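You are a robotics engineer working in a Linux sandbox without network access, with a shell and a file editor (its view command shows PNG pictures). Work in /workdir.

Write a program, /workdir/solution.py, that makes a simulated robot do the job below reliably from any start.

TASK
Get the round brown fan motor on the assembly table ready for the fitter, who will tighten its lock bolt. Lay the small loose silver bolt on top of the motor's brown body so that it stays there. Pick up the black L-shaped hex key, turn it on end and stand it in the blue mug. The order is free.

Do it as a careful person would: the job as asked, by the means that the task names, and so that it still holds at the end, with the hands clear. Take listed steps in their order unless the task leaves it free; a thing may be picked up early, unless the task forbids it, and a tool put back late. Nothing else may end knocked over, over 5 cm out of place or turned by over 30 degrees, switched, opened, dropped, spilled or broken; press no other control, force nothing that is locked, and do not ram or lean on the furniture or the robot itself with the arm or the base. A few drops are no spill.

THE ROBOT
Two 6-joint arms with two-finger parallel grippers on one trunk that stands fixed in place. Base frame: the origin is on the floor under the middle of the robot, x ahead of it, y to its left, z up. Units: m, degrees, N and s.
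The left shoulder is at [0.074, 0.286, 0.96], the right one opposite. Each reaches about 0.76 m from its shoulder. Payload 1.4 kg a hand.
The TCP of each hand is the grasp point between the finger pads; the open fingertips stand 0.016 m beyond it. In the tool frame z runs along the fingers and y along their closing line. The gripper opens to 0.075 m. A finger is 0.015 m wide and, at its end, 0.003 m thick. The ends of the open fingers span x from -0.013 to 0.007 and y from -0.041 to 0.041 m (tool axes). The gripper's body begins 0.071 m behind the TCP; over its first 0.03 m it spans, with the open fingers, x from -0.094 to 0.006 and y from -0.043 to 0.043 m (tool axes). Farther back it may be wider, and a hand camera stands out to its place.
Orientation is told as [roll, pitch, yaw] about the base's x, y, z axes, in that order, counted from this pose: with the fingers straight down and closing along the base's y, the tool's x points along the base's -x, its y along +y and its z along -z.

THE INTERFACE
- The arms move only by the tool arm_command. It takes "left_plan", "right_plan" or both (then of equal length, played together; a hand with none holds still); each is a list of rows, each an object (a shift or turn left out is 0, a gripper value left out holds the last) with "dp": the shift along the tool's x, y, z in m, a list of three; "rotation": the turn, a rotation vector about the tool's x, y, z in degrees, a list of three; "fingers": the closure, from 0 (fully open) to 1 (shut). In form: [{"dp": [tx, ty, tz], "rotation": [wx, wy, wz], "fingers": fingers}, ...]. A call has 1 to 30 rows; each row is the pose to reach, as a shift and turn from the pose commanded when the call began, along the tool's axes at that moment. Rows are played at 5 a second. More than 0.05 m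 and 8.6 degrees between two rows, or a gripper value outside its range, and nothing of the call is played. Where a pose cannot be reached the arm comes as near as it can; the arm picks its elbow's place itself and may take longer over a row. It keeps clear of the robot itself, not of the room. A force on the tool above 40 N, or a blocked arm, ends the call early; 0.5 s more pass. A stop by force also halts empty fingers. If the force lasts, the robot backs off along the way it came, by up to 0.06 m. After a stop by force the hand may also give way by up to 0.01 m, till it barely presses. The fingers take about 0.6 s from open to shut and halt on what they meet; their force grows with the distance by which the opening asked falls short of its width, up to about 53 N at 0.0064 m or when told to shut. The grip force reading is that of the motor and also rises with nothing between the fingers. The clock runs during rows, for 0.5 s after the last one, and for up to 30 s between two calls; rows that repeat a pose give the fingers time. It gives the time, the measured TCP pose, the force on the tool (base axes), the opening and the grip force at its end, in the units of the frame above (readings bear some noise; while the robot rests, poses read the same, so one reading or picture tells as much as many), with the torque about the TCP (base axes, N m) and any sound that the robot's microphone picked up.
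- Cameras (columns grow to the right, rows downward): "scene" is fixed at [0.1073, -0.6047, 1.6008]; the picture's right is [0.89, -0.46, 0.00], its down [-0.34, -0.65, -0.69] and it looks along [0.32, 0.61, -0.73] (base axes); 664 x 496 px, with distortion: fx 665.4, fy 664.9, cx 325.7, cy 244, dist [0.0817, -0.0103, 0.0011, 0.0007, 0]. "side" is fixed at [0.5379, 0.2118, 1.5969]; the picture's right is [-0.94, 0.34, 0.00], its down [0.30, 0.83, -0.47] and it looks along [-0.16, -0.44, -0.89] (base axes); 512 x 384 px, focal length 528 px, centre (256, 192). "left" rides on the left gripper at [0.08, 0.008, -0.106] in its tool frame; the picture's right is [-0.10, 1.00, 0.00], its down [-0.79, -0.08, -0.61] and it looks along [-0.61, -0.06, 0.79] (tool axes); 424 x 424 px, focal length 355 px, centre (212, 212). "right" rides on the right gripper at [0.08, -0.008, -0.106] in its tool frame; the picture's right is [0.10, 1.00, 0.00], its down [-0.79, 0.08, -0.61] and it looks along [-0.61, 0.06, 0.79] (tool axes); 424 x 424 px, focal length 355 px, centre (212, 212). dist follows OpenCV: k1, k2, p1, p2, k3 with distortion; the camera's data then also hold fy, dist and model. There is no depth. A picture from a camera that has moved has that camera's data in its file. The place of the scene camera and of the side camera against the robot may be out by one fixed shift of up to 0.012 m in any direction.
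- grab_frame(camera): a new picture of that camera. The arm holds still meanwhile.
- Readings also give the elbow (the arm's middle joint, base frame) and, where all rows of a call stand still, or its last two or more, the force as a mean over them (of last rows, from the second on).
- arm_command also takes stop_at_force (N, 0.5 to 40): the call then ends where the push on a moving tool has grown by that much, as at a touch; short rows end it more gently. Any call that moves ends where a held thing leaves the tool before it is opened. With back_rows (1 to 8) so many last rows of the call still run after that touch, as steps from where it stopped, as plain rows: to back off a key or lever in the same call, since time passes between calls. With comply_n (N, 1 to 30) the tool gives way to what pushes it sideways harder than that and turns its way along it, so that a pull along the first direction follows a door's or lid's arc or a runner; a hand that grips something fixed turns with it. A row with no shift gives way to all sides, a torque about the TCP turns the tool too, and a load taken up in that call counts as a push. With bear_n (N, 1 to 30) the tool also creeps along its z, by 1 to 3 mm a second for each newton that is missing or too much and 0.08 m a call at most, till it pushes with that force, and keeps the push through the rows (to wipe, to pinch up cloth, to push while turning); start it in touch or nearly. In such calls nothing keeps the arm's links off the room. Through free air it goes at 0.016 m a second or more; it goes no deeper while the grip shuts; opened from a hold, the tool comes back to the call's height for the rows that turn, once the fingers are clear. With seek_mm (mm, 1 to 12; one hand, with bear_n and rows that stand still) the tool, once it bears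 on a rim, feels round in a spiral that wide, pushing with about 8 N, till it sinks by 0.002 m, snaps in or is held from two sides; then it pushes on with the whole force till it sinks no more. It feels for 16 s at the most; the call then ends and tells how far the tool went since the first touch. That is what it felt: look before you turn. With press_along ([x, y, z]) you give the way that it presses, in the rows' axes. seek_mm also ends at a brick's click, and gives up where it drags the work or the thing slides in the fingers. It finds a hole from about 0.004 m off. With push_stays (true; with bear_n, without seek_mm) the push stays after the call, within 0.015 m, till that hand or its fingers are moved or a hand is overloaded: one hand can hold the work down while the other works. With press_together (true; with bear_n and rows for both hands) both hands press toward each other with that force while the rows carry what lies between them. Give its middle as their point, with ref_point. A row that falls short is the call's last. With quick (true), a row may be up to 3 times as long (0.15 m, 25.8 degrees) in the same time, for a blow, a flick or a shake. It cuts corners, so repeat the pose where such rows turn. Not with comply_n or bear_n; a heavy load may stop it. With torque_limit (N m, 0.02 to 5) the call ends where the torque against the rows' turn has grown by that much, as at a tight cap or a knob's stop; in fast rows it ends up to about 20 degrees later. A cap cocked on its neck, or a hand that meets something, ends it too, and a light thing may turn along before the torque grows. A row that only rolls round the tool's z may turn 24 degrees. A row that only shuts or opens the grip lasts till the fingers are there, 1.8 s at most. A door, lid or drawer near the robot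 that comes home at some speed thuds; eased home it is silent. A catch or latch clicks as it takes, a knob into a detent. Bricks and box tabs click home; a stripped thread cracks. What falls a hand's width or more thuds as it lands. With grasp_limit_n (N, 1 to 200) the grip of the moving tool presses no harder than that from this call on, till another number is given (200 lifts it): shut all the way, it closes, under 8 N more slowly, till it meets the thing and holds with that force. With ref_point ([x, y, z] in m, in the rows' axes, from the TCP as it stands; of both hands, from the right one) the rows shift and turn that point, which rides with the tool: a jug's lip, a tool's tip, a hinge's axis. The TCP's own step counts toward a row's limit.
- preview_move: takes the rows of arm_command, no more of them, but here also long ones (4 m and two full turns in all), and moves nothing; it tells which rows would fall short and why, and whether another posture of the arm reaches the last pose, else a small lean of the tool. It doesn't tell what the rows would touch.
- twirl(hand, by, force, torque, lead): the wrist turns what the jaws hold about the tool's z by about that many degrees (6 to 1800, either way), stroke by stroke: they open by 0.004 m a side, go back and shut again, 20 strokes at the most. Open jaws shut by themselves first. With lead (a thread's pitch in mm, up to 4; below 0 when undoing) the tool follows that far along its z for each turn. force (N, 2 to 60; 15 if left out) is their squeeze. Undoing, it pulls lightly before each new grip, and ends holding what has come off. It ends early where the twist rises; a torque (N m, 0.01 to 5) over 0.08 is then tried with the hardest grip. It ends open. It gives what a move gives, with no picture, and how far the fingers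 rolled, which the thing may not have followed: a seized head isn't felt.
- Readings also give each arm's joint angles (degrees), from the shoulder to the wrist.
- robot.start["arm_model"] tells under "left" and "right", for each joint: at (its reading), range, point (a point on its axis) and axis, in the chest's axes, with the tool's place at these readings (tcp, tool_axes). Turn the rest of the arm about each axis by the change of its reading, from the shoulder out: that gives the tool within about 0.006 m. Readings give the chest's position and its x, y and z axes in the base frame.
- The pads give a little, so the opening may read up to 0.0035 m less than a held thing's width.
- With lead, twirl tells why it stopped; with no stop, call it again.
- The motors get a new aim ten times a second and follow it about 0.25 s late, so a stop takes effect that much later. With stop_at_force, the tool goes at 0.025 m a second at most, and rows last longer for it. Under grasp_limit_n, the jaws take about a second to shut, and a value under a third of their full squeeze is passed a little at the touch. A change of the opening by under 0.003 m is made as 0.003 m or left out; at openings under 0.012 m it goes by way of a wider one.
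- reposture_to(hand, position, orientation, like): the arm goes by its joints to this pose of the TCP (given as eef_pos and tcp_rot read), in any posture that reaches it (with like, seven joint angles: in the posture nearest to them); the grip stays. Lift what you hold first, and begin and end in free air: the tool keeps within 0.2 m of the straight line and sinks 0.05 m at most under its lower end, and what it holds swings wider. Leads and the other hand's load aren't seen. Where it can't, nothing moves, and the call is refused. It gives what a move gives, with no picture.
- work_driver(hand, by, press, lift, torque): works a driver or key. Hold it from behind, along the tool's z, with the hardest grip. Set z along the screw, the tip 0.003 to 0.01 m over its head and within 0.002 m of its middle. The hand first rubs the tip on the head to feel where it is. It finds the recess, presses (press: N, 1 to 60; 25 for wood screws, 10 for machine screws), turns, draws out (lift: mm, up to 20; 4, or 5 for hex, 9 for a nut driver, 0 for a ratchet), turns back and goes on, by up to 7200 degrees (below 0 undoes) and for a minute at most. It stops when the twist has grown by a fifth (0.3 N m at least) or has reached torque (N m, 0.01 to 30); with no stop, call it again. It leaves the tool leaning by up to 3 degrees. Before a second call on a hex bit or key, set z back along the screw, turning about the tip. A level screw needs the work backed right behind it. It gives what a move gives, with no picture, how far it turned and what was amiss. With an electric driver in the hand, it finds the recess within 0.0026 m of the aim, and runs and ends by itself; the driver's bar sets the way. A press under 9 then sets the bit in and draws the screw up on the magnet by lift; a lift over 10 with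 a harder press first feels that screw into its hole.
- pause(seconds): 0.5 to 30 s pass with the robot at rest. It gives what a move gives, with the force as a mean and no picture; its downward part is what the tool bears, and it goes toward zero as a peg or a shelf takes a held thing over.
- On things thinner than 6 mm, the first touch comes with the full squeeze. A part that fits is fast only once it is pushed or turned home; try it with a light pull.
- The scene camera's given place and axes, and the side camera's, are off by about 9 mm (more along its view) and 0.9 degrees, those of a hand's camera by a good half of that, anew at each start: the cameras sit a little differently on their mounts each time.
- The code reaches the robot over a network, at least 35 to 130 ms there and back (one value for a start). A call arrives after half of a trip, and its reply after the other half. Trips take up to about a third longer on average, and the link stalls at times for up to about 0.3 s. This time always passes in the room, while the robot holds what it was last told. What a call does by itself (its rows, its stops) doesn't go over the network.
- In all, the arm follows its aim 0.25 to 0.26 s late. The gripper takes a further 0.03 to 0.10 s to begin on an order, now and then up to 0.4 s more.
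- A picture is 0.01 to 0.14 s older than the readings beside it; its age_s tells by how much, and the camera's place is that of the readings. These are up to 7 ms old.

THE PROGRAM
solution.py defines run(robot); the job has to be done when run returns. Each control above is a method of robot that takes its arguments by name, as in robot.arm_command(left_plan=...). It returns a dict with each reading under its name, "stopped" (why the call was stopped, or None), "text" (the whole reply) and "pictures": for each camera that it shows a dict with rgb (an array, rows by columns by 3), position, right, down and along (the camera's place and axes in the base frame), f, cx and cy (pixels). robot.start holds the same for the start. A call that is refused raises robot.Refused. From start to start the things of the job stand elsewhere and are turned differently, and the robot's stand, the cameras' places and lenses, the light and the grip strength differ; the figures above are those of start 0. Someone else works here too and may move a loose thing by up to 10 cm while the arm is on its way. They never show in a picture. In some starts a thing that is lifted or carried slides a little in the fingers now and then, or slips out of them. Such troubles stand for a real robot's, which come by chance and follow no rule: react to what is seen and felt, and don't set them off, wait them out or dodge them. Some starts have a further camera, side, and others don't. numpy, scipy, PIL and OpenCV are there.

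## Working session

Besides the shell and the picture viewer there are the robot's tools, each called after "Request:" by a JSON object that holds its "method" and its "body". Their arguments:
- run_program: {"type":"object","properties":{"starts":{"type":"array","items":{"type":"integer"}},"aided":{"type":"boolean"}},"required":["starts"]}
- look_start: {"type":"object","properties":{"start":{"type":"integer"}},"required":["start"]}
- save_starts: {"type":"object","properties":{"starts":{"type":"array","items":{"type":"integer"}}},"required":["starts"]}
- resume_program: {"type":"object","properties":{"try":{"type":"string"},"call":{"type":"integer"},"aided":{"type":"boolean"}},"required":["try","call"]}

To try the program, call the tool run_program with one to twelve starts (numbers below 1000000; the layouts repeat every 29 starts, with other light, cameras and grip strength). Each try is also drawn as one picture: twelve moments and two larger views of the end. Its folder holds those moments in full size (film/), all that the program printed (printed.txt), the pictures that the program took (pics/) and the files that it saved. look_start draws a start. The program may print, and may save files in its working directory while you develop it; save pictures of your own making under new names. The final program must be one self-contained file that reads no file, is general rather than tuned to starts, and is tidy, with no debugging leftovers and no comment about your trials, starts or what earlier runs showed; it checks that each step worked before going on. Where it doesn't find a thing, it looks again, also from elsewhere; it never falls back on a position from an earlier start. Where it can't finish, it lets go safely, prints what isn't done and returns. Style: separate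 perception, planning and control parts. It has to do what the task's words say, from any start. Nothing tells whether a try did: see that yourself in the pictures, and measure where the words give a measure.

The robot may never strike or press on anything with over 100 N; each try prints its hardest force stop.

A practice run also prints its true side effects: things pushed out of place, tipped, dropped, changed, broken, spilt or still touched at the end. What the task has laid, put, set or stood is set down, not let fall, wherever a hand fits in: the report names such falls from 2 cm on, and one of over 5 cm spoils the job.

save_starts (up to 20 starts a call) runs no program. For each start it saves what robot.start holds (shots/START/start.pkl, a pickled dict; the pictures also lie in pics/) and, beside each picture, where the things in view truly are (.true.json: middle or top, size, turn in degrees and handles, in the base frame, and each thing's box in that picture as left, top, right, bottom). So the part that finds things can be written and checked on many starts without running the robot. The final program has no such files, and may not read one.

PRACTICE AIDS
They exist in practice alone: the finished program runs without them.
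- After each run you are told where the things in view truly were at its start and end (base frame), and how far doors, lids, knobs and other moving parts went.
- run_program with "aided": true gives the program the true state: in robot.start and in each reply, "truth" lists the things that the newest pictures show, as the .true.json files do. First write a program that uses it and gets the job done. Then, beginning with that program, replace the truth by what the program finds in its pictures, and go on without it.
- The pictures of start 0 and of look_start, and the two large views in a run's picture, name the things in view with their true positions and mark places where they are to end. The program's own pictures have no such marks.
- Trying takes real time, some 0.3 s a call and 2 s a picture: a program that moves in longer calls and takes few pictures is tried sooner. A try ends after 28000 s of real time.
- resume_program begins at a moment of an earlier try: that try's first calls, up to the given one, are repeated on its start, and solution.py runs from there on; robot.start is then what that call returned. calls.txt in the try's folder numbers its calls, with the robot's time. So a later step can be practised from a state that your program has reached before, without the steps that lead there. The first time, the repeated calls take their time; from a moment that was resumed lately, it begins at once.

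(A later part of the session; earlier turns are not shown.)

```bash
cd /workdir && cat src/30_calibration.py src/40_planning.py
```

```text
# ---------------------------------------------------------------------------
# Calibration
# ---------------------------------------------------------------------------
@dataclass
class Reading:
    """The tool as the motors read it, and how it shifts and turns with each joint."""
    point: np.ndarray
    axes: np.ndarray
    shift_slope: np.ndarray
    turn_slope: np.ndarray


class ArmModel:
    """Turns one arm's readings into true poses, given the errors of its joints and of its camera's mount.

    Each method takes the errors found so far, or an array of other sets of errors.
    """
    JOINTS, MOUNT_TURN, MOUNT_SHIFT, STAND_SHIFT = slice(0, 6), slice(6, 9), slice(9, 12), slice(12, 15)
    SPREAD = np.repeat([0.8, 1.6, 2.4, 0.5, 0.005, 0.002], [3, 2, 1, 3, 3, 3])

    def __init__(self, mount):
        self.given_mount = mount
        self.errors = np.zeros(len(self.SPREAD))
        self.fingertips, self.touches = {}, []

    def mount(self, errors=None):
        errors = self.errors if errors is None else errors
        return self.given_mount.placed(self.given_mount.position + errors[..., self.MOUNT_SHIFT],
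                                       turn(errors[..., self.MOUNT_TURN]) @ self.given_mount.axes)

    def tool(self, reading, errors=None):
        """True TCP and tool axes at a reading."""
        errors = self.errors if errors is None else errors
        joints = errors[..., self.JOINTS]
        return (reading.point + turned(reading.shift_slope, joints) + errors[..., self.STAND_SHIFT],
                turn(turned(reading.turn_slope, joints)) @ reading.axes)

    def as_read(self, true):
        """TCP and tool axes that the motors read when the tool is truly there."""
        return self.tool(true, -self.errors)

    def camera(self, reading, errors=None):
        point, axes = self.tool(reading, errors)
        mount = self.mount(errors)
        return mount.placed(point + turned(axes, mount.position), axes @ mount.axes)

    def residuals(self, errors):
        yield errors / self.SPREAD
        for side, pixels in self.fingertips.items():
            yield (self.mount(errors).project(fingertip(side)) - np.median(pixels, axis=0)) / 0.7
        for reading in self.touches:
            point, axes = self.tool(reading, errors)
            yield (point[:, 2:] + (axes[:, 2] @ FINGER_ENDS.T).min(1, keepdims=True) - TABLE_Z) / 0.0012


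class Calibration:
    """Fits the errors of both arms to all that is known so far.

    That is where the fingertips show in the pictures, where the fingers have
    touched the table, and that a resting thing is in one place from all viewpoints.
    """
    MISFIT_OF_MOVED_THING = 16.0

    def __init__(self, models):
        self.models = list(models)
        self.sightings, self.rests, self.last_rest = [], np.zeros((0, 3)), {}
        self.misfit = 0.0

    def add_fingertip(self, model, side, pixel):
        model.fingertips.setdefault(side, []).append(pixel)
        self.fit()

    def add_touch(self, model, reading):
        model.touches.append(reading)
        self.fit()

    def add_sighting(self, model, reading, thing):
        """Take in a sighting; one that does not fit the earlier ones means that the thing has moved."""
        values, misfit = self.values, self.misfit
        if thing.name in self.last_rest:
            self.sightings.append((model, reading, thing, self.last_rest[thing.name]))
            self.fit()
            if self.misfit < misfit + self.MISFIT_OF_MOVED_THING:
                return
            self.sightings.pop()
            self.values = values
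        self.last_rest[thing.name] = len(self.rests)
        self.rests = np.r_[self.rests, [np.r_[thing.place[:2], thing.heading or 0.0]]]
        self.sightings.append((model, reading, thing, self.last_rest[thing.name]))
        self.fit()

    def forget(self, name):
        self.last_rest.pop(name, None)

    def placed(self, thing):
        """The thing at the place that fits all its sightings."""
        if thing.name not in self.last_rest:
            return thing
        return replace(thing, place=np.r_[self.rests[self.last_rest[thing.name], :2], thing.place[2]])

    @property
    def values(self):
        return np.concatenate([*(model.errors for model in self.models), self.rests.ravel()])

    @values.setter
    def values(self, values):
        errors, self.rests = self.split(values)
        for model in self.models:
            model.errors = errors[model]

    def split(self, values):
        *errors, rests = np.split(values, len(ArmModel.SPREAD) * (1 + np.arange(len(self.models))), axis=-1)
        return dict(zip(self.models, errors)), rests.reshape(*values.shape[:-1], -1, 3)

    def residuals(self, values):
        """A row of residuals for each row of values."""
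        errors, rests = self.split(values)
        parts = [((rests - self.rests) / [1.0, 1.0, 100.0]).reshape(len(values), -1)]
        for model in self.models:
            parts += model.residuals(errors[model])
        for model, reading, thing, rest in self.sightings:
            camera = model.camera(reading, errors[model])
            place = rests[:, rest] * [1, 1, 0] + UP * (TABLE_Z + REST_HEIGHT[thing.name])
            marks = [place + turned(turn(rests[:, rest] * UP), own) for own, _ in thing.marks]
            parts += [(camera.project(mark) - pixel) / 2.0 for mark, (_, pixel) in zip(marks, thing.marks)]
            if thing.distance:
                parts.append((np.linalg.norm(marks[0] - camera.position, axis=1, keepdims=True) / thing.distance - 1) / 0.015)
        return np.concatenate(parts, axis=1)

    def fit(self):
        scale = np.r_[np.tile(ArmModel.SPREAD, len(self.models)), np.tile([0.01, 0.01, 5.0], len(self.rests))]

        def slopes(values):
            rows = self.residuals(np.r_[[values], values + np.diag(1e-4 * scale)])
            return (rows[1:] - rows[0]).T / (1e-4 * scale)

        result = least_squares(lambda values: self.residuals(values[None])[0], self.values, slopes,
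                               x_scale=scale, loss="huber", f_scale=2.5, ftol=1e-4, max_nfev=25)
        self.values, self.misfit = result.x, 2 * result.cost
# ---------------------------------------------------------------------------
# Planning
# ---------------------------------------------------------------------------
class Obstacle:
    """Upright cylinders of one radius and height, standing on the table."""

    def __init__(self, name, places, radius, height):
        self.name, self.radius, self.top = name, radius, TABLE_Z + height
        self.places = cKDTree(np.atleast_2d(places)[:, :2])

    def distance(self, points):
        beside, above = self.places.query(points[..., :2])[0] - self.radius, points[..., 2] - self.top
        return np.hypot(np.maximum(beside, 0), np.maximum(above, 0)) + np.minimum(np.maximum(beside, above), 0)


ROBOT_BODY = (Obstacle("trunk", np.column_stack(combinations([0.05], np.arange(-0.42, 0.43, 0.04))), 0.115, 0.085),
              Obstacle("shoulders", [[0.06, -0.30], [0.06, 0.30]], 0.065, 0.25))


def obstacles_of(things, tote_cells):
    """All that the arms have to keep clear of. The table to the left of the shelf's post holds stores."""
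    obstacles = []
    if "motor" in things:
        obstacles += [Obstacle("motor", things["motor"].place, MOTOR_RADIUS, MOTOR_HEIGHT),
                      Obstacle("shaft", things["motor"].place, SHAFT_RADIUS, SHAFT_HEIGHT)]
    if "mug" in things:
        obstacles += [Obstacle("mug", things["mug"].place, MUG_RADIUS, MUG_HEIGHT),
                      Obstacle("handle", things["mug"].place, MUG_HANDLE_REACH, MUG_HEIGHT - 0.01)]
    if "post" in things:
        stores = np.column_stack(combinations(np.arange(-0.18, 0.0, 0.04), np.arange(0.15, 0.4, 0.04)))
        obstacles += [Obstacle("post", things["post"].place, POST_SIDE, 1.0),
                      Obstacle("stores", things["post"].place[:2] + stores, 0.09, STORES_HEIGHT)]
    if len(tote_cells):
        obstacles.append(Obstacle("tote", tote_cells, 0.02, TOTE_HEIGHT))
    return obstacles


def finger_spheres(opening):
    """Spheres (x, y, z, radius) that fill the two fingers, in the tool frame."""
    spheres = []
    for share in (0.05, 0.25, 0.5, 0.75, 1.0):
        radius = 0.003 + 0.011 * share
        for x in np.linspace(TIP_X[1] - radius, TIP_X[0] - 0.09 * share + radius, 1 + round(3 * share)):
            spheres += [[x, side * (opening / 2 + radius), TIP_Z - 0.086 * share, radius] for side in (-1, 1)]
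    return np.array(spheres)


HAND_SPHERES = np.array([[x, y, -0.09, 0.022] for x in (-0.074, -0.044, -0.014) for y in (-0.025, 0.025)]
                        + [[-0.044, 0.0, -0.125, 0.036], [0.01, 0.0, -0.13, 0.012],
                           [0.045, 0.0, -0.122, 0.012], [0.084, 0.0, -0.112, 0.019]])


def arm_spheres(posture):
    """Centres and radii of spheres that fill the arm from its shoulder to its wrist."""
    _, shoulder, elbow, knuckle, wrist, _ = np.moveaxis(posture.pivots, -2, 0)
    centres = ([wrist, wrist + 0.04 * posture.directions[..., 4, :]]
               + [knuckle + share * (elbow - knuckle) for share in (0.0, 0.25, 0.5, 0.75)]
               + [elbow + share * (shoulder - elbow) for share in (0.0, 0.3, 0.6)])
    return np.stack(centres, -2), np.full(len(centres), 0.045)


class Planner:
    """Rates poses of one arm by reach and clearance, and finds routes between them."""
    LEAST_SLACK, GOOD_SLACK = 4.0, 14.0
    LEAST_CLEARANCE, GOOD_CLEARANCE = 0.004, 0.030
    CEILING = TABLE_Z + 0.25      # for the TCP, so that the wrist stays under the shelf

    def __init__(self, kinematics, mount, obstacles, opening, load=None):
        self.kinematics, self.mount, self.obstacles = kinematics, mount, obstacles
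        self.opening, self.load = opening, np.zeros((0, 4)) if load is None else load

    def holding(self, opening, load=None):
        return Planner(self.kinematics, self.mount, self.obstacles, opening, load)

    def rating(self, pose, touching=()):
        """1 with room to spare, 0 at the least that will do. The fingers may come near the things named."""
        axes = pose.axes
        posture = self.kinematics.posture(pose.point, axes)
        fingers = np.r_[finger_spheres(self.opening), self.load]
        own = np.r_[fingers, HAND_SPHERES]
        centres, radii = arm_spheres(posture)
        centres = np.concatenate([pose.point[..., None, :] + own[:, :3] @ np.swapaxes(axes, -1, -2), centres], -2)
        radii, rest = np.r_[own[:, 3], radii], len(fingers)
        clearance = (centres[..., 2] - TABLE_Z - radii)[..., rest:].min(-1)
        for part in ROBOT_BODY:
            clearance = np.minimum(clearance, (part.distance(centres[..., :len(own), :]) - own[:, 3]).min(-1))
        for obstacle in self.obstacles:
            first = rest if obstacle.name in touching else 0
            clearance = np.minimum(clearance, (obstacle.distance(centres[..., first:, :]) - radii[first:]).min(-1))
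        return np.minimum.reduce([(posture.slack - self.LEAST_SLACK) / (self.GOOD_SLACK - self.LEAST_SLACK),
                                  (clearance - self.LEAST_CLEARANCE) / (self.GOOD_CLEARANCE - self.LEAST_CLEARANCE),
                                  (self.CEILING - pose.point[..., 2]) / 0.001, np.ones_like(clearance)])

    def rating_of_descent(self, pose, height, touching=()):
        return np.minimum.reduce([self.rating(pose.raised(share * height), touching) for share in (0.0, 0.5, 1.0)])

    def route(self, start, goal):
        """Waypoints of the shortest of the safest ways to a pose, or None."""
        ends = min(self.rating(start), self.rating(goal), 0.9)
        best, best_value = None, -np.inf
        for waypoints in self.route_choices(start, goal):
            poses = Pose.along([start, *waypoints], 0.012, 4.0)
            worst = self.rating(poses).min()
            value = min(worst, ends) - len(poses.yaw) / 300
            if worst > min(ends, 0.0) - 0.1 and value > best_value:
                best, best_value = waypoints, value
                if len(waypoints) == 1 and worst >= ends - 0.05:
                    break
        return best

    def route_choices(self, start, goal):
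        def over(pose, height, lean, pull):
            point = np.r_[pose.point[:2], max(pose.point[2], TABLE_Z + height)]
            return Pose(point - pull * level(self.kinematics.facing(point)), pose.yaw, max(pose.lean, lean))

        yield [goal]
        for height, lean, pull in zip(*combinations([0.10, 0.16, 0.21], [0.0, 20.0, 40.0], [0.0, 0.07, 0.16])):
            first, last = over(start, height, lean, pull), over(goal, height, lean, pull)
            yield from ([first, goal], [last, goal], [first, last, goal])
            middle = Pose((first.point + last.point) / 2, (first.yaw + last.yaw) / 2, max(first.lean, last.lean))
            yield [first, replace(middle, yaw=self.kinematics.facing(middle.point)), last, goal]

    def sight_line(self, row):
        """Direction, in the tool frame, of the ray through the middle of a picture row."""
        line = self.mount.axes @ [0.0, (row - self.mount.centre[1]) / self.mount.focal[1], 1.0]
        return line / np.linalg.norm(line)

    def look_pose(self, target, distance, row, yaw, lean):
        """The pose nearest to the one asked for from which the camera sees a target in this row, or None."""
        yaws, leans, distances = combinations(yaw + np.arange(-120.0, 121.0, 10.0), np.arange(-10.0, 56.0, 5.0),
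                                              distance * np.array([1.0, 1.15, 1.3, 1.6]))
        poses = Pose.carrying(self.mount.position + distances[:, None] * self.sight_line(row), target,
                              self.kinematics.unwound(yaws, target), leans)
        rating = self.rating(poses) - 9 * (poses.point[:, 2] < TABLE_Z + 0.035)
        choice = best_of(rating, np.abs(yaws - yaw) / 120 + np.abs(leans - lean) / 60 + distances / distance - 1)
        return None if choice is None else poses[choice[0]]


def best_of(rating, cost):
    """Index and worth of the best of some choices, or None if none of them will do."""
    worth = np.where(rating >= 0, np.sqrt(np.abs(rating)) - cost, -np.inf)
    index = int(np.argmax(worth))
    return (index, float(worth[index])) if np.isfinite(worth[index]) else None


@dataclass
class Grip:
    """How a lying thing is taken: the pose, the opening before and after, and its spheres in the tool frame."""
    pose: Pose
    opening: float
    least_width: float
    greatest_width: float
    load: np.ndarray
    thing: Thing
    reverse: bool = False
    worth: float = 0.0


def pinch_point(lean, height):
    """The point of the finger pads, in the tool frame, that is at this height when the tips touch the table."""
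    lean = np.asarray(lean, float)
    down = -tool_axes(0.0, lean)[..., 2, :]
    corner = np.where(lean[..., None] > 0, [TIP_X[1], 0.0, TIP_Z], [TIP_X[0], 0.0, TIP_Z])
    middle = np.array([np.mean(TIP_X), 0.0, TIP_Z])
    share = np.clip(np.abs(lean) / 40, 0, 1)[..., None]
    foot = middle + share * (corner - middle)
    return foot + (((corner - foot) * down).sum(-1, keepdims=True) - height) * down


def thing_in_tool(pose, points, radius):
    return np.column_stack([(points - pose.point) @ pose.axes, np.full(len(points), radius)])


def grip_like(grip, planner, thing):
    """The same grip on the thing as it is now seen."""
    swing = wrap(thing.heading - grip.thing.heading)
    if thing.name == "bolt":
        swing = wrap(2 * swing) / 2
    point = thing.place + turn(UP * swing) @ (grip.pose.point - grip.thing.place)
    return replace(grip, pose=Pose(point, planner.kinematics.unwound(grip.pose.yaw + swing, point), grip.pose.lean),
                   thing=thing)


# --- bolt ------------------------------------------------------------------
BOLT_OPENING, BOLT_RELEASE, BOLT_SEAT_RADIUS = 0.060, 0.046, 0.026


def plan_bolt_grip(planner, bolt):
    """Take the bolt by its two ends, so that it can be laid down at any lean."""
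    across, leans = combinations([-90.0, 90.0], np.arange(-20.0, 41.0, 2.5))
    poses = Pose.carrying(pinch_point(leans, BOLT_AXIS_HEIGHT), bolt.place,
                          planner.kinematics.unwound(bolt.heading + across, bolt.place), leans)
    choice = best_of(planner.holding(BOLT_OPENING).rating_of_descent(poses, 0.05), np.abs(leans - 10) / 80)
    if choice is None:
        return None
    pose = poses[choice[0]]
    points = bolt.place + np.linspace(-0.014, 0.014, 3)[:, None] * level(bolt.heading)
    return Grip(pose, BOLT_OPENING, 0.028, 0.041, thing_in_tool(pose, points, BOLT_HEAD_RADIUS), bolt, worth=choice[1])


def plan_bolt_seat(planner, motor, grip):
    """The pose that lays the held bolt on the flat top of the motor, across the near side of the shaft."""
    facing = planner.kinematics.facing(motor.place)
    yaws, leans = combinations(facing + np.arange(-90.0, 91.0, 10.0), np.arange(10.0, 61.0, 2.5))
    seats = motor.place + UP * (MOTOR_HEIGHT + BOLT_AXIS_HEIGHT) - BOLT_SEAT_RADIUS * level(yaws)
    poses = Pose.carrying(grip.load[:, :3].mean(0), seats, yaws, leans)
    rating = planner.holding(BOLT_RELEASE).rating_of_descent(poses, 0.045, touching=("motor", "shaft"))
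    choice = best_of(rating, np.abs(yaws - facing) / 200 + np.abs(leans - 30) / 100)
    return None if choice is None else (poses[choice[0]], choice[1])


# --- key -------------------------------------------------------------------
KEY_OPENING, KEY_RELEASE, KEY_ENTRY_HEIGHT = 0.026, 0.014, 0.10
KEY_HOLD_FROM_TIP, KEY_HOLD_FROM_CORNER = 0.011, 0.016
KEY_AHEAD_AT_RIM = 0.019      # of the mug's axis, so that the key has little way to tip
LEAST_KEY_WORTH = 0.3


def key_points(key):
    return np.r_[key.place + np.linspace(0.0, KEY_LONG, 6)[:, None] * level(key.heading),
                 key.place + np.array([[0.5], [1.0]]) * KEY_SHORT * level(key.heading + 90.0 * key.side)]


def key_grip(planner, key, reverse, lean, hold=None):
    """A grip across the long leg. The leg runs on towards the camera, to its corner or, reversed, to its tip."""
    if hold is None:
        hold = KEY_HOLD_FROM_CORNER if reverse else KEY_LONG - KEY_HOLD_FROM_TIP
    place = key.place + hold * level(key.heading)
    pose = Pose.carrying(pinch_point(lean, KEY_RADIUS), place,
                         planner.kinematics.unwound(key.heading + 180.0 * reverse, place), lean)
    return Grip(pose, KEY_OPENING, 0.0012, 0.009, thing_in_tool(pose, key_points(key), KEY_RADIUS), key, reverse)


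def plan_key_stand(planner, mug, grip):
    """The pose that stands the held key on the mug's floor, tilted a little and close to the far rim."""
    facing = planner.kinematics.facing(mug.place)
    yaws, tilts = combinations(facing + np.arange(-90.0, 91.0, 10.0), np.arange(10.0, 23.0, 2.0))
    leans = grip.pose.lean + 90.0 - tilts
    foot = grip.load[5, :3] if grip.reverse else 0.6 * grip.load[0, :3] + 0.4 * grip.load[-1, :3]
    ahead = KEY_AHEAD_AT_RIM - (MUG_HEIGHT - MUG_FLOOR) * np.tan(np.radians(tilts))
    places = mug.place + UP * (MUG_FLOOR + KEY_RADIUS) + ahead[:, None] * level(yaws)
    poses = Pose.carrying(foot, places, yaws, leans)
    rating = planner.holding(KEY_RELEASE).rating_of_descent(poses, KEY_ENTRY_HEIGHT, touching=("mug", "handle"))
    choice = best_of(rating - 9 * (leans > 80), np.abs(yaws - facing) / 200 + (tilts - 10) / 40)
    return None if choice is None else (poses[choice[0]], choice[1])


def plan_key_grip(planner, key, mug):
    """The best grip on the key from which it can also be stood in the mug."""
    best = None
    for reverse, lean in zip(*combinations([False, True], np.arange(-20.0, 13.0, 4.0))):
        grip = key_grip(planner, key, bool(reverse), lean)
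        rating = planner.holding(KEY_OPENING).rating_of_descent(grip.pose, 0.04)
        stand = plan_key_stand(planner, mug, grip) if rating >= 0 else None
        if stand:
            grip.worth = min(np.sqrt(rating), stand[1]) + 0.2 * stand[1] - abs(lean + 6) / 100 - 0.25 * reverse
            best = grip if best is None or grip.worth > best.worth else best
    return best


def plan_key_shift(planner, key, next_planner, mug, least_x):
    """A grip near the key's middle and a pose to lay it down in, where the next arm can take it well.

    Nothing is laid nearer to the table's edge than least_x.
    """
    wanted = [key_grip(next_planner, key, False, lean) for lean in (-8.0, -16.0, 0.0)]
    lean = next((grip.pose.lean for grip in wanted if plan_key_stand(next_planner, mug, grip)), None)
    if lean is None:
        return None
    hold = 0.4 * KEY_LONG
    xs, ys, headings = combinations(least_x + np.arange(0.0, 0.21, 0.03),
                                    key.place[1] + np.arange(-0.24, 0.25, 0.03), np.arange(-105.0, 106.0, 15.0))
    middles = np.column_stack([xs, ys, np.full(len(xs), key.place[2])])
    tips = middles + (KEY_LONG - hold) * level(headings)
    corners = middles - hold * level(headings)
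    outline = np.stack([tips, middles, corners, corners + KEY_SHORT * level(headings + 90.0 * key.side)], 1)
    room = np.min([obstacle.distance(outline).min(1) for obstacle in planner.obstacles], axis=0)
    regrips = Pose.carrying(pinch_point(lean, KEY_RADIUS), tips - KEY_HOLD_FROM_TIP * level(headings),
                            headings, np.full(len(xs), lean))
    rating = np.minimum.reduce([next_planner.holding(KEY_OPENING).rating_of_descent(regrips, 0.04),
                                (room - 0.02) / 0.03, (outline[..., 0].min(1) - least_x + 0.02) / 0.01])
    middles, headings, rating = (values[rating > 0] for values in (middles, headings, rating))
    best = None
    for reverse, first_lean in zip(*combinations([False, True], [0.0, 10.0, 20.0, 30.0])):
        grip = key_grip(planner, key, bool(reverse), first_lean, hold)
        first = planner.holding(KEY_OPENING).rating_of_descent(grip.pose, 0.04)
        if first < 0 or len(rating) == 0:
            continue
        swings = np.array([planner.kinematics.facing(middle) for middle in middles])
        poses = Pose.carrying(pinch_point(first_lean, KEY_RADIUS), middles,
                              swings + wrap(headings + 180.0 * reverse - swings), np.full(len(rating), first_lean))
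        choice = best_of(np.minimum(np.minimum(rating, first), planner.holding(KEY_OPENING).rating_of_descent(poses, 0.04)),
                         np.linalg.norm(poses.point - grip.pose.point, axis=1) + abs(first_lean - 10) / 150
                         + np.abs(poses.yaw - grip.pose.yaw) / 900)
        if choice and (best is None or choice[1] > best[0].worth):
            best = replace(grip, worth=choice[1]), poses[choice[0]]
    return best
```

```bash
cd /workdir && cat src/50_control.py src/55_tracking.py
```

```text
# ---------------------------------------------------------------------------
# Control
# ---------------------------------------------------------------------------
class Setback(Exception):
    """A step did not work out; the job may try it again."""


class Arm:
    """One arm with its gripper and camera, commanded in true poses."""
    ROW_SHIFT, ROW_TURN, ROWS_PER_CALL = 0.035, 7.0, 22
    FEELING_ROWS, FEELING_REACH = 10, 0.025

    def __init__(self, robot, hand):
        self.robot, self.hand = robot, hand
        self.kinematics = Kinematics(robot.start, hand)
        self.grip = None
        self.take(robot.start)
        camera, read = Camera.of(robot.start["pictures"][hand]), self.reading
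        self.model = ArmModel(camera.placed(read.axes.T @ (camera.position - read.point), read.axes.T @ camera.axes))

    def take(self, reply):
        """Note the readings of a reply."""
        def value(name):
            return np.array(reply[f"{self.hand}_{name}"], float)

        self.opening, self.force = float(value("gripper_width")), value("force")
        axes = Rotation.from_euler("xyz", value("tcp_rot"), degrees=True).as_matrix() @ FINGERS_DOWN
        self.reading = self.reading_at(value("eef_pos"), axes)
        self.stopped = reply["stopped"]

    def reading_at(self, point, axes):
        return Reading(point, axes, *self.kinematics.posture(point, axes).slopes())

    @property
    def pose(self):
        point, axes = self.model.tool(self.reading)
        yaw = bearing(axes[:, 1]) - 90.0
        lean = float(np.degrees(np.arctan2(axes[:, 2] @ level(yaw), -axes[2, 2])))
        return Pose(point, self.kinematics.unwound(yaw, point), lean)

    def send(self, rows, **options):
        self.take(self.robot.arm_command(**{f"{self.hand}_plan": rows}, **options))

    def row(self, pose):
        point, axes = self.model.as_read(self.reading_at(pose.point, pose.axes))
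        return {"dp": (self.reading.axes.T @ (point - self.reading.point)).tolist(),
                "rotation": turn_of(self.reading.axes.T @ axes).tolist()}

    def move(self, goal, opening=None, row_shift=ROW_SHIFT):
        """Go to a pose on a straight line."""
        poses = Pose.along([self.pose, goal], row_shift, self.ROW_TURN)
        count = len(poses.yaw)
        for chunk in np.array_split(np.arange(count), 1 + (count - 1) // self.ROWS_PER_CALL):
            rows = within_row_limits([self.row(poses[index]) for index in chunk])
            if opening is not None:
                rows[0]["fingers"] = 1.0 - opening / FULL_OPENING
            self.send(rows)
            if self.stopped:
                raise Setback(f"the {self.hand} arm was stopped: {self.stopped}")
        self.check_load()

    def check_load(self):
        if self.grip is not None and self.opening < self.grip.least_width:
            raise Setback(f"the {self.hand} hand is empty")

    def settle(self, pose, tolerance):
        """Correct what the soft joints leave of a move."""
        for _ in range(3):
            if np.linalg.norm(self.pose.point - pose.point) > tolerance:
                self.move(pose)

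    def lower_to(self, pose, heights):
        """Come down on a pose in stages, each of which also corrects the sideways error of the last.

        The joints' friction swallows about a centimetre when a move reverses, so none does.
        """
        for height in heights:
            self.move(pose.raised(height), row_shift=0.012)

    def feel_down(self):
        """Creep down until something bears the hand. Tells whether something did."""
        start = self.reading.point[2]
        self.send([{}] * self.FEELING_ROWS, bear_n=2, press_along=(-UP @ self.reading.axes).tolist())
        return start - self.reading.point[2] < self.FEELING_REACH

    def set_opening(self, opening):
        self.send([{"fingers": 1.0 - opening / FULL_OPENING}] * 2)

    def close_on(self, grip):
        self.set_opening(0.0)
        if not grip.least_width < self.opening < grip.greatest_width:
            raise Setback(f"the {self.hand} hand closed to {self.opening:.4f} m")
        self.grip = grip

    def let_go(self, opening):
        self.grip = None
        self.set_opening(opening)

    def picture(self):
        """A new picture of the hand's camera, with the reading that belongs to it."""
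        picture = self.robot.grab_frame(camera=self.hand)["pictures"][self.hand]
        camera, mount = Camera.of(picture), self.model.given_mount
        axes = camera.axes @ mount.axes.T
        return picture["rgb"], self.reading_at(camera.position - axes @ mount.position, axes)


def within_row_limits(rows):
    """The rows, with further ones put in wherever a step is longer than the robot takes."""
    result, last = [], np.zeros(6)
    for row in rows:
        now = np.r_[row["dp"], row["rotation"]]
        count = int(max(np.linalg.norm((now - last)[:3]) / 0.048, np.linalg.norm((now - last)[3:]) / 8.4)) + 1
        for values in np.linspace(last, now, count + 1)[1:]:
            result.append({"dp": values[:3].tolist(), "rotation": values[3:].tolist()})
        last = now
    return result
@dataclass
class Shot:
    """A picture of a hand's camera with the readings that belong to it."""
    arm: Arm
    rgb: np.ndarray
    reading: Reading
    opening: float

    @property
    def level(self):
        """Whether the camera looks out over the table rather than down on it."""
        return self.reading.axes[2, 2] > -0.85

    def view(self):
        model = self.arm.model
        hidden = hand_mask(model.mount(), self.opening, self.rgb.shape[:2], 5 if len(model.fingertips) == 2 else 18)
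        return View(self.rgb, model.camera(self.reading), hidden)


class Bench:
    """What is known about the things on the table, and the looks and moves that keep it up to date."""
    SIDES = {"left": 1, "right": -1}
    # Where each hand surveys the table from: TCP, yaw and lean.
    SURVEY = {"left": [((0.29, 0.24, 1.00), 5, 42), ((0.29, 0.20, 1.01), -10, 12),
                       ((0.31, 0.02, 1.00), 38, 42), ((0.31, 0.02, 1.01), -5, 15)],
              "right": [((0.29, -0.24, 1.01), -40, 22), ((0.29, -0.24, 1.01), 5, 15)]}
    # How each thing is looked at: height of the aim, distance of the camera, picture row and lean.
    FAR_LOOK = {"motor": (0.04, 0.30, 130, 20), "mug": (0.05, 0.27, 120, 20),
                "key": (0.0, 0.27, 120, 10), "bolt": (0.0, 0.25, 110, 10)}
    NEAR_LOOK = {"motor": (0.05, 0.22, 135, 30), "mug": (0.05, 0.22, 90, 30),
                 "key": (0.0, 0.20, 125, 5), "bolt": (0.0, 0.16, 110, 10)}
    CHECK_LOOK = {"motor": (0.05, 0.24, 130, 10), "mug": (0.06, 0.21, 110, 10)}

    def __init__(self, robot):
        self.robot = robot
        self.arms = {hand: Arm(robot, hand) for hand in self.SIDES}
        self.calibration = Calibration(arm.model for arm in self.arms.values())
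        self.fixed_cameras = [name for name in ("scene", "side") if name in robot.start["pictures"]]
        self.things, self.tote = {}, np.zeros((0, 3))
        self.survey_shots, self.last_shot, self.last_sighting = [], None, None

    # --- moving among the things ---
    def planner(self, arm):
        return Planner(arm.kinematics, arm.model.mount(), obstacles_of(self.things, self.tote),
                       arm.opening, arm.grip and arm.grip.load)

    def travel(self, arm, goal):
        waypoints = self.planner(arm).route(arm.pose, goal)
        if waypoints is None:
            raise Setback(f"no safe way for the {arm.hand} arm")
        for waypoint in waypoints:
            arm.move(waypoint)

    def park(self, arm):
        outward = 55.0 * self.SIDES[arm.hand]
        place = np.r_[(arm.kinematics.base + 0.27 * level(outward))[:2], TABLE_Z + 0.23]
        if gap(arm.pose.point, place) > 0.05:
            self.travel(arm, Pose(place, outward / 2, 12.0))

    def make_way_for(self, arm):
        for other in self.arms.values():
            if other is not arm:
                self.park(other)

    # --- looking ---
    def shoot(self, arm):
        rgb, reading = arm.picture()
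        for side in (-1, 1) if arm.opening > FULL_OPENING - 0.001 else ():
            pixel = find_fingertip(rgb, arm.model.given_mount, side)
            if pixel is not None:
                self.calibration.add_fingertip(arm.model, side, pixel)
        self.last_shot = Shot(arm, rgb, reading, arm.opening)
        return self.last_shot

    def survey(self):
        """First look at everything, from the fixed cameras and from well above the table."""
        self.note_best([View(self.robot.start["pictures"][name]["rgb"], Camera.of(self.robot.start["pictures"][name]))
                        for name in self.fixed_cameras])
        for arm in sorted(self.arms.values(), key=lambda arm: abs(arm.pose.point[1])):
            self.make_way_for(arm)
            for point, yaw, lean in self.SURVEY[arm.hand]:
                self.travel(arm, Pose(np.array(point), yaw, lean))
                shot = self.shoot(arm)
                self.survey_shots.append(shot)
                for name in ("motor", "mug", "key"):
                    thing = FINDERS[name](shot.view())
                    if thing and thing.score > SURE_SCORE[name]:
                        self.calibration.add_sighting(arm.model, shot.reading, thing)
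        self.note_best([shot.view() for shot in self.survey_shots])
        self.map_furniture()

    def note_best(self, views):
        for name, finder in FINDERS.items():
            seen = [thing for thing in map(finder, views) if thing and thing.score > SURE_SCORE[name]]
            if seen:
                self.things[name] = max(seen, key=lambda thing: thing.score)

    def map_furniture(self):
        """Place the post and the tote from the survey pictures, with the calibration as it now stands."""
        post = find_post([shot.view() for shot in self.survey_shots if shot.arm.hand == "left" and shot.level])
        if post:
            self.things["post"] = post
        self.tote = np.concatenate([find_tote(shot.view(), find_mug(shot.view()))
                                    for shot in self.survey_shots if shot.arm.hand == "right"])

    def glance(self, arm, name, near, search):
        """Find a thing near a place in a new picture of the hand's camera."""
        shot = self.shoot(arm)
        view = shot.view()
        thing = FINDERS[name](view, near, search)
        if thing is None or thing.score < LEAST_SCORE[name]:
            return None
        self.last_sighting = thing, view.camera, shot
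        self.calibration.add_sighting(arm.model, shot.reading, thing)
        self.things = {other.name: self.calibration.placed(other) for other in self.things.values()}
        return self.reread()

    def confirm(self, arm, name):
        """Make sure, from close by, that a thing has not moved, and refine its place."""
        shot = self.shoot(arm)
        view = shot.view()
        thing = follow(view, self.things[name])
        if thing is not None:
            self.last_sighting = thing, view.camera, shot
            return self.reread()
        return None

    def reread(self):
        """Place the thing last seen anew, with the calibration as it now stands."""
        thing, camera, shot = self.last_sighting
        self.things[thing.name] = seen_anew(thing, camera, shot.arm.model.camera(shot.reading))
        return self.things[thing.name]

    def look_at(self, arm, name, place, look, yaw=None, lean=None):
        height, distance, row, usual_lean = look[name]
        pose = self.planner(arm).look_pose(np.r_[place[:2], TABLE_Z + height], distance, row,
                                           arm.kinematics.facing(place) if yaw is None else yaw,
                                           usual_lean if lean is None else lean)
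        if pose is None:
            return None
        self.travel(arm, pose)
        return self.glance(arm, name, place, 0.16)

    def guesses(self, arm, name):
        """Places where a thing may be: the last known, those that the fixed cameras show, then all over the table."""
        if name in self.things:
            yield middle_of(self.things[name])
        if arm.grip is None:
            self.park(arm)
        seen = []
        for camera in self.fixed_cameras:
            picture = self.robot.grab_frame(camera=camera)["pictures"][camera]
            seen.append(FINDERS[name](View(picture["rgb"], Camera.of(picture))))
        for thing in sorted(filter(None, seen), key=lambda thing: -thing.score):
            yield middle_of(thing)
        places = np.column_stack(combinations([0.37, 0.50, 0.63], np.arange(-0.48, 0.35, 0.16), [TABLE_Z]))
        start = self.things[name].place if name in self.things else arm.kinematics.base
        yield from sorted(places, key=lambda place: gap(place, start))

    def locate(self, arm, name):
        """Find a thing with this arm's camera, wherever it now is."""
        self.make_way_for(arm)
        for place in self.guesses(arm, name):
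            thing = self.look_at(arm, name, place, self.FAR_LOOK)
            if thing:
                return thing
        self.things.pop(name, None)
        raise Setback(f"the {name} was not found")

    def home_in(self, arm, name, plan):
        """Plan on a thing and look at it from near the planned pose, till the look confirms the plan."""
        for _ in range(4):
            before = self.things[name]
            pose = plan(before)
            thing = self.look_at(arm, name, middle_of(before), self.NEAR_LOOK, pose.yaw, min(max(pose.lean, 0), 35))
            if thing is None:
                self.locate(arm, name)
            elif gap(middle_of(thing), middle_of(before)) < 0.02 and abs(arm.pose.yaw - plan(thing).yaw) < 65:
                return thing
        raise Setback(f"the {name} did not stay in sight")
```

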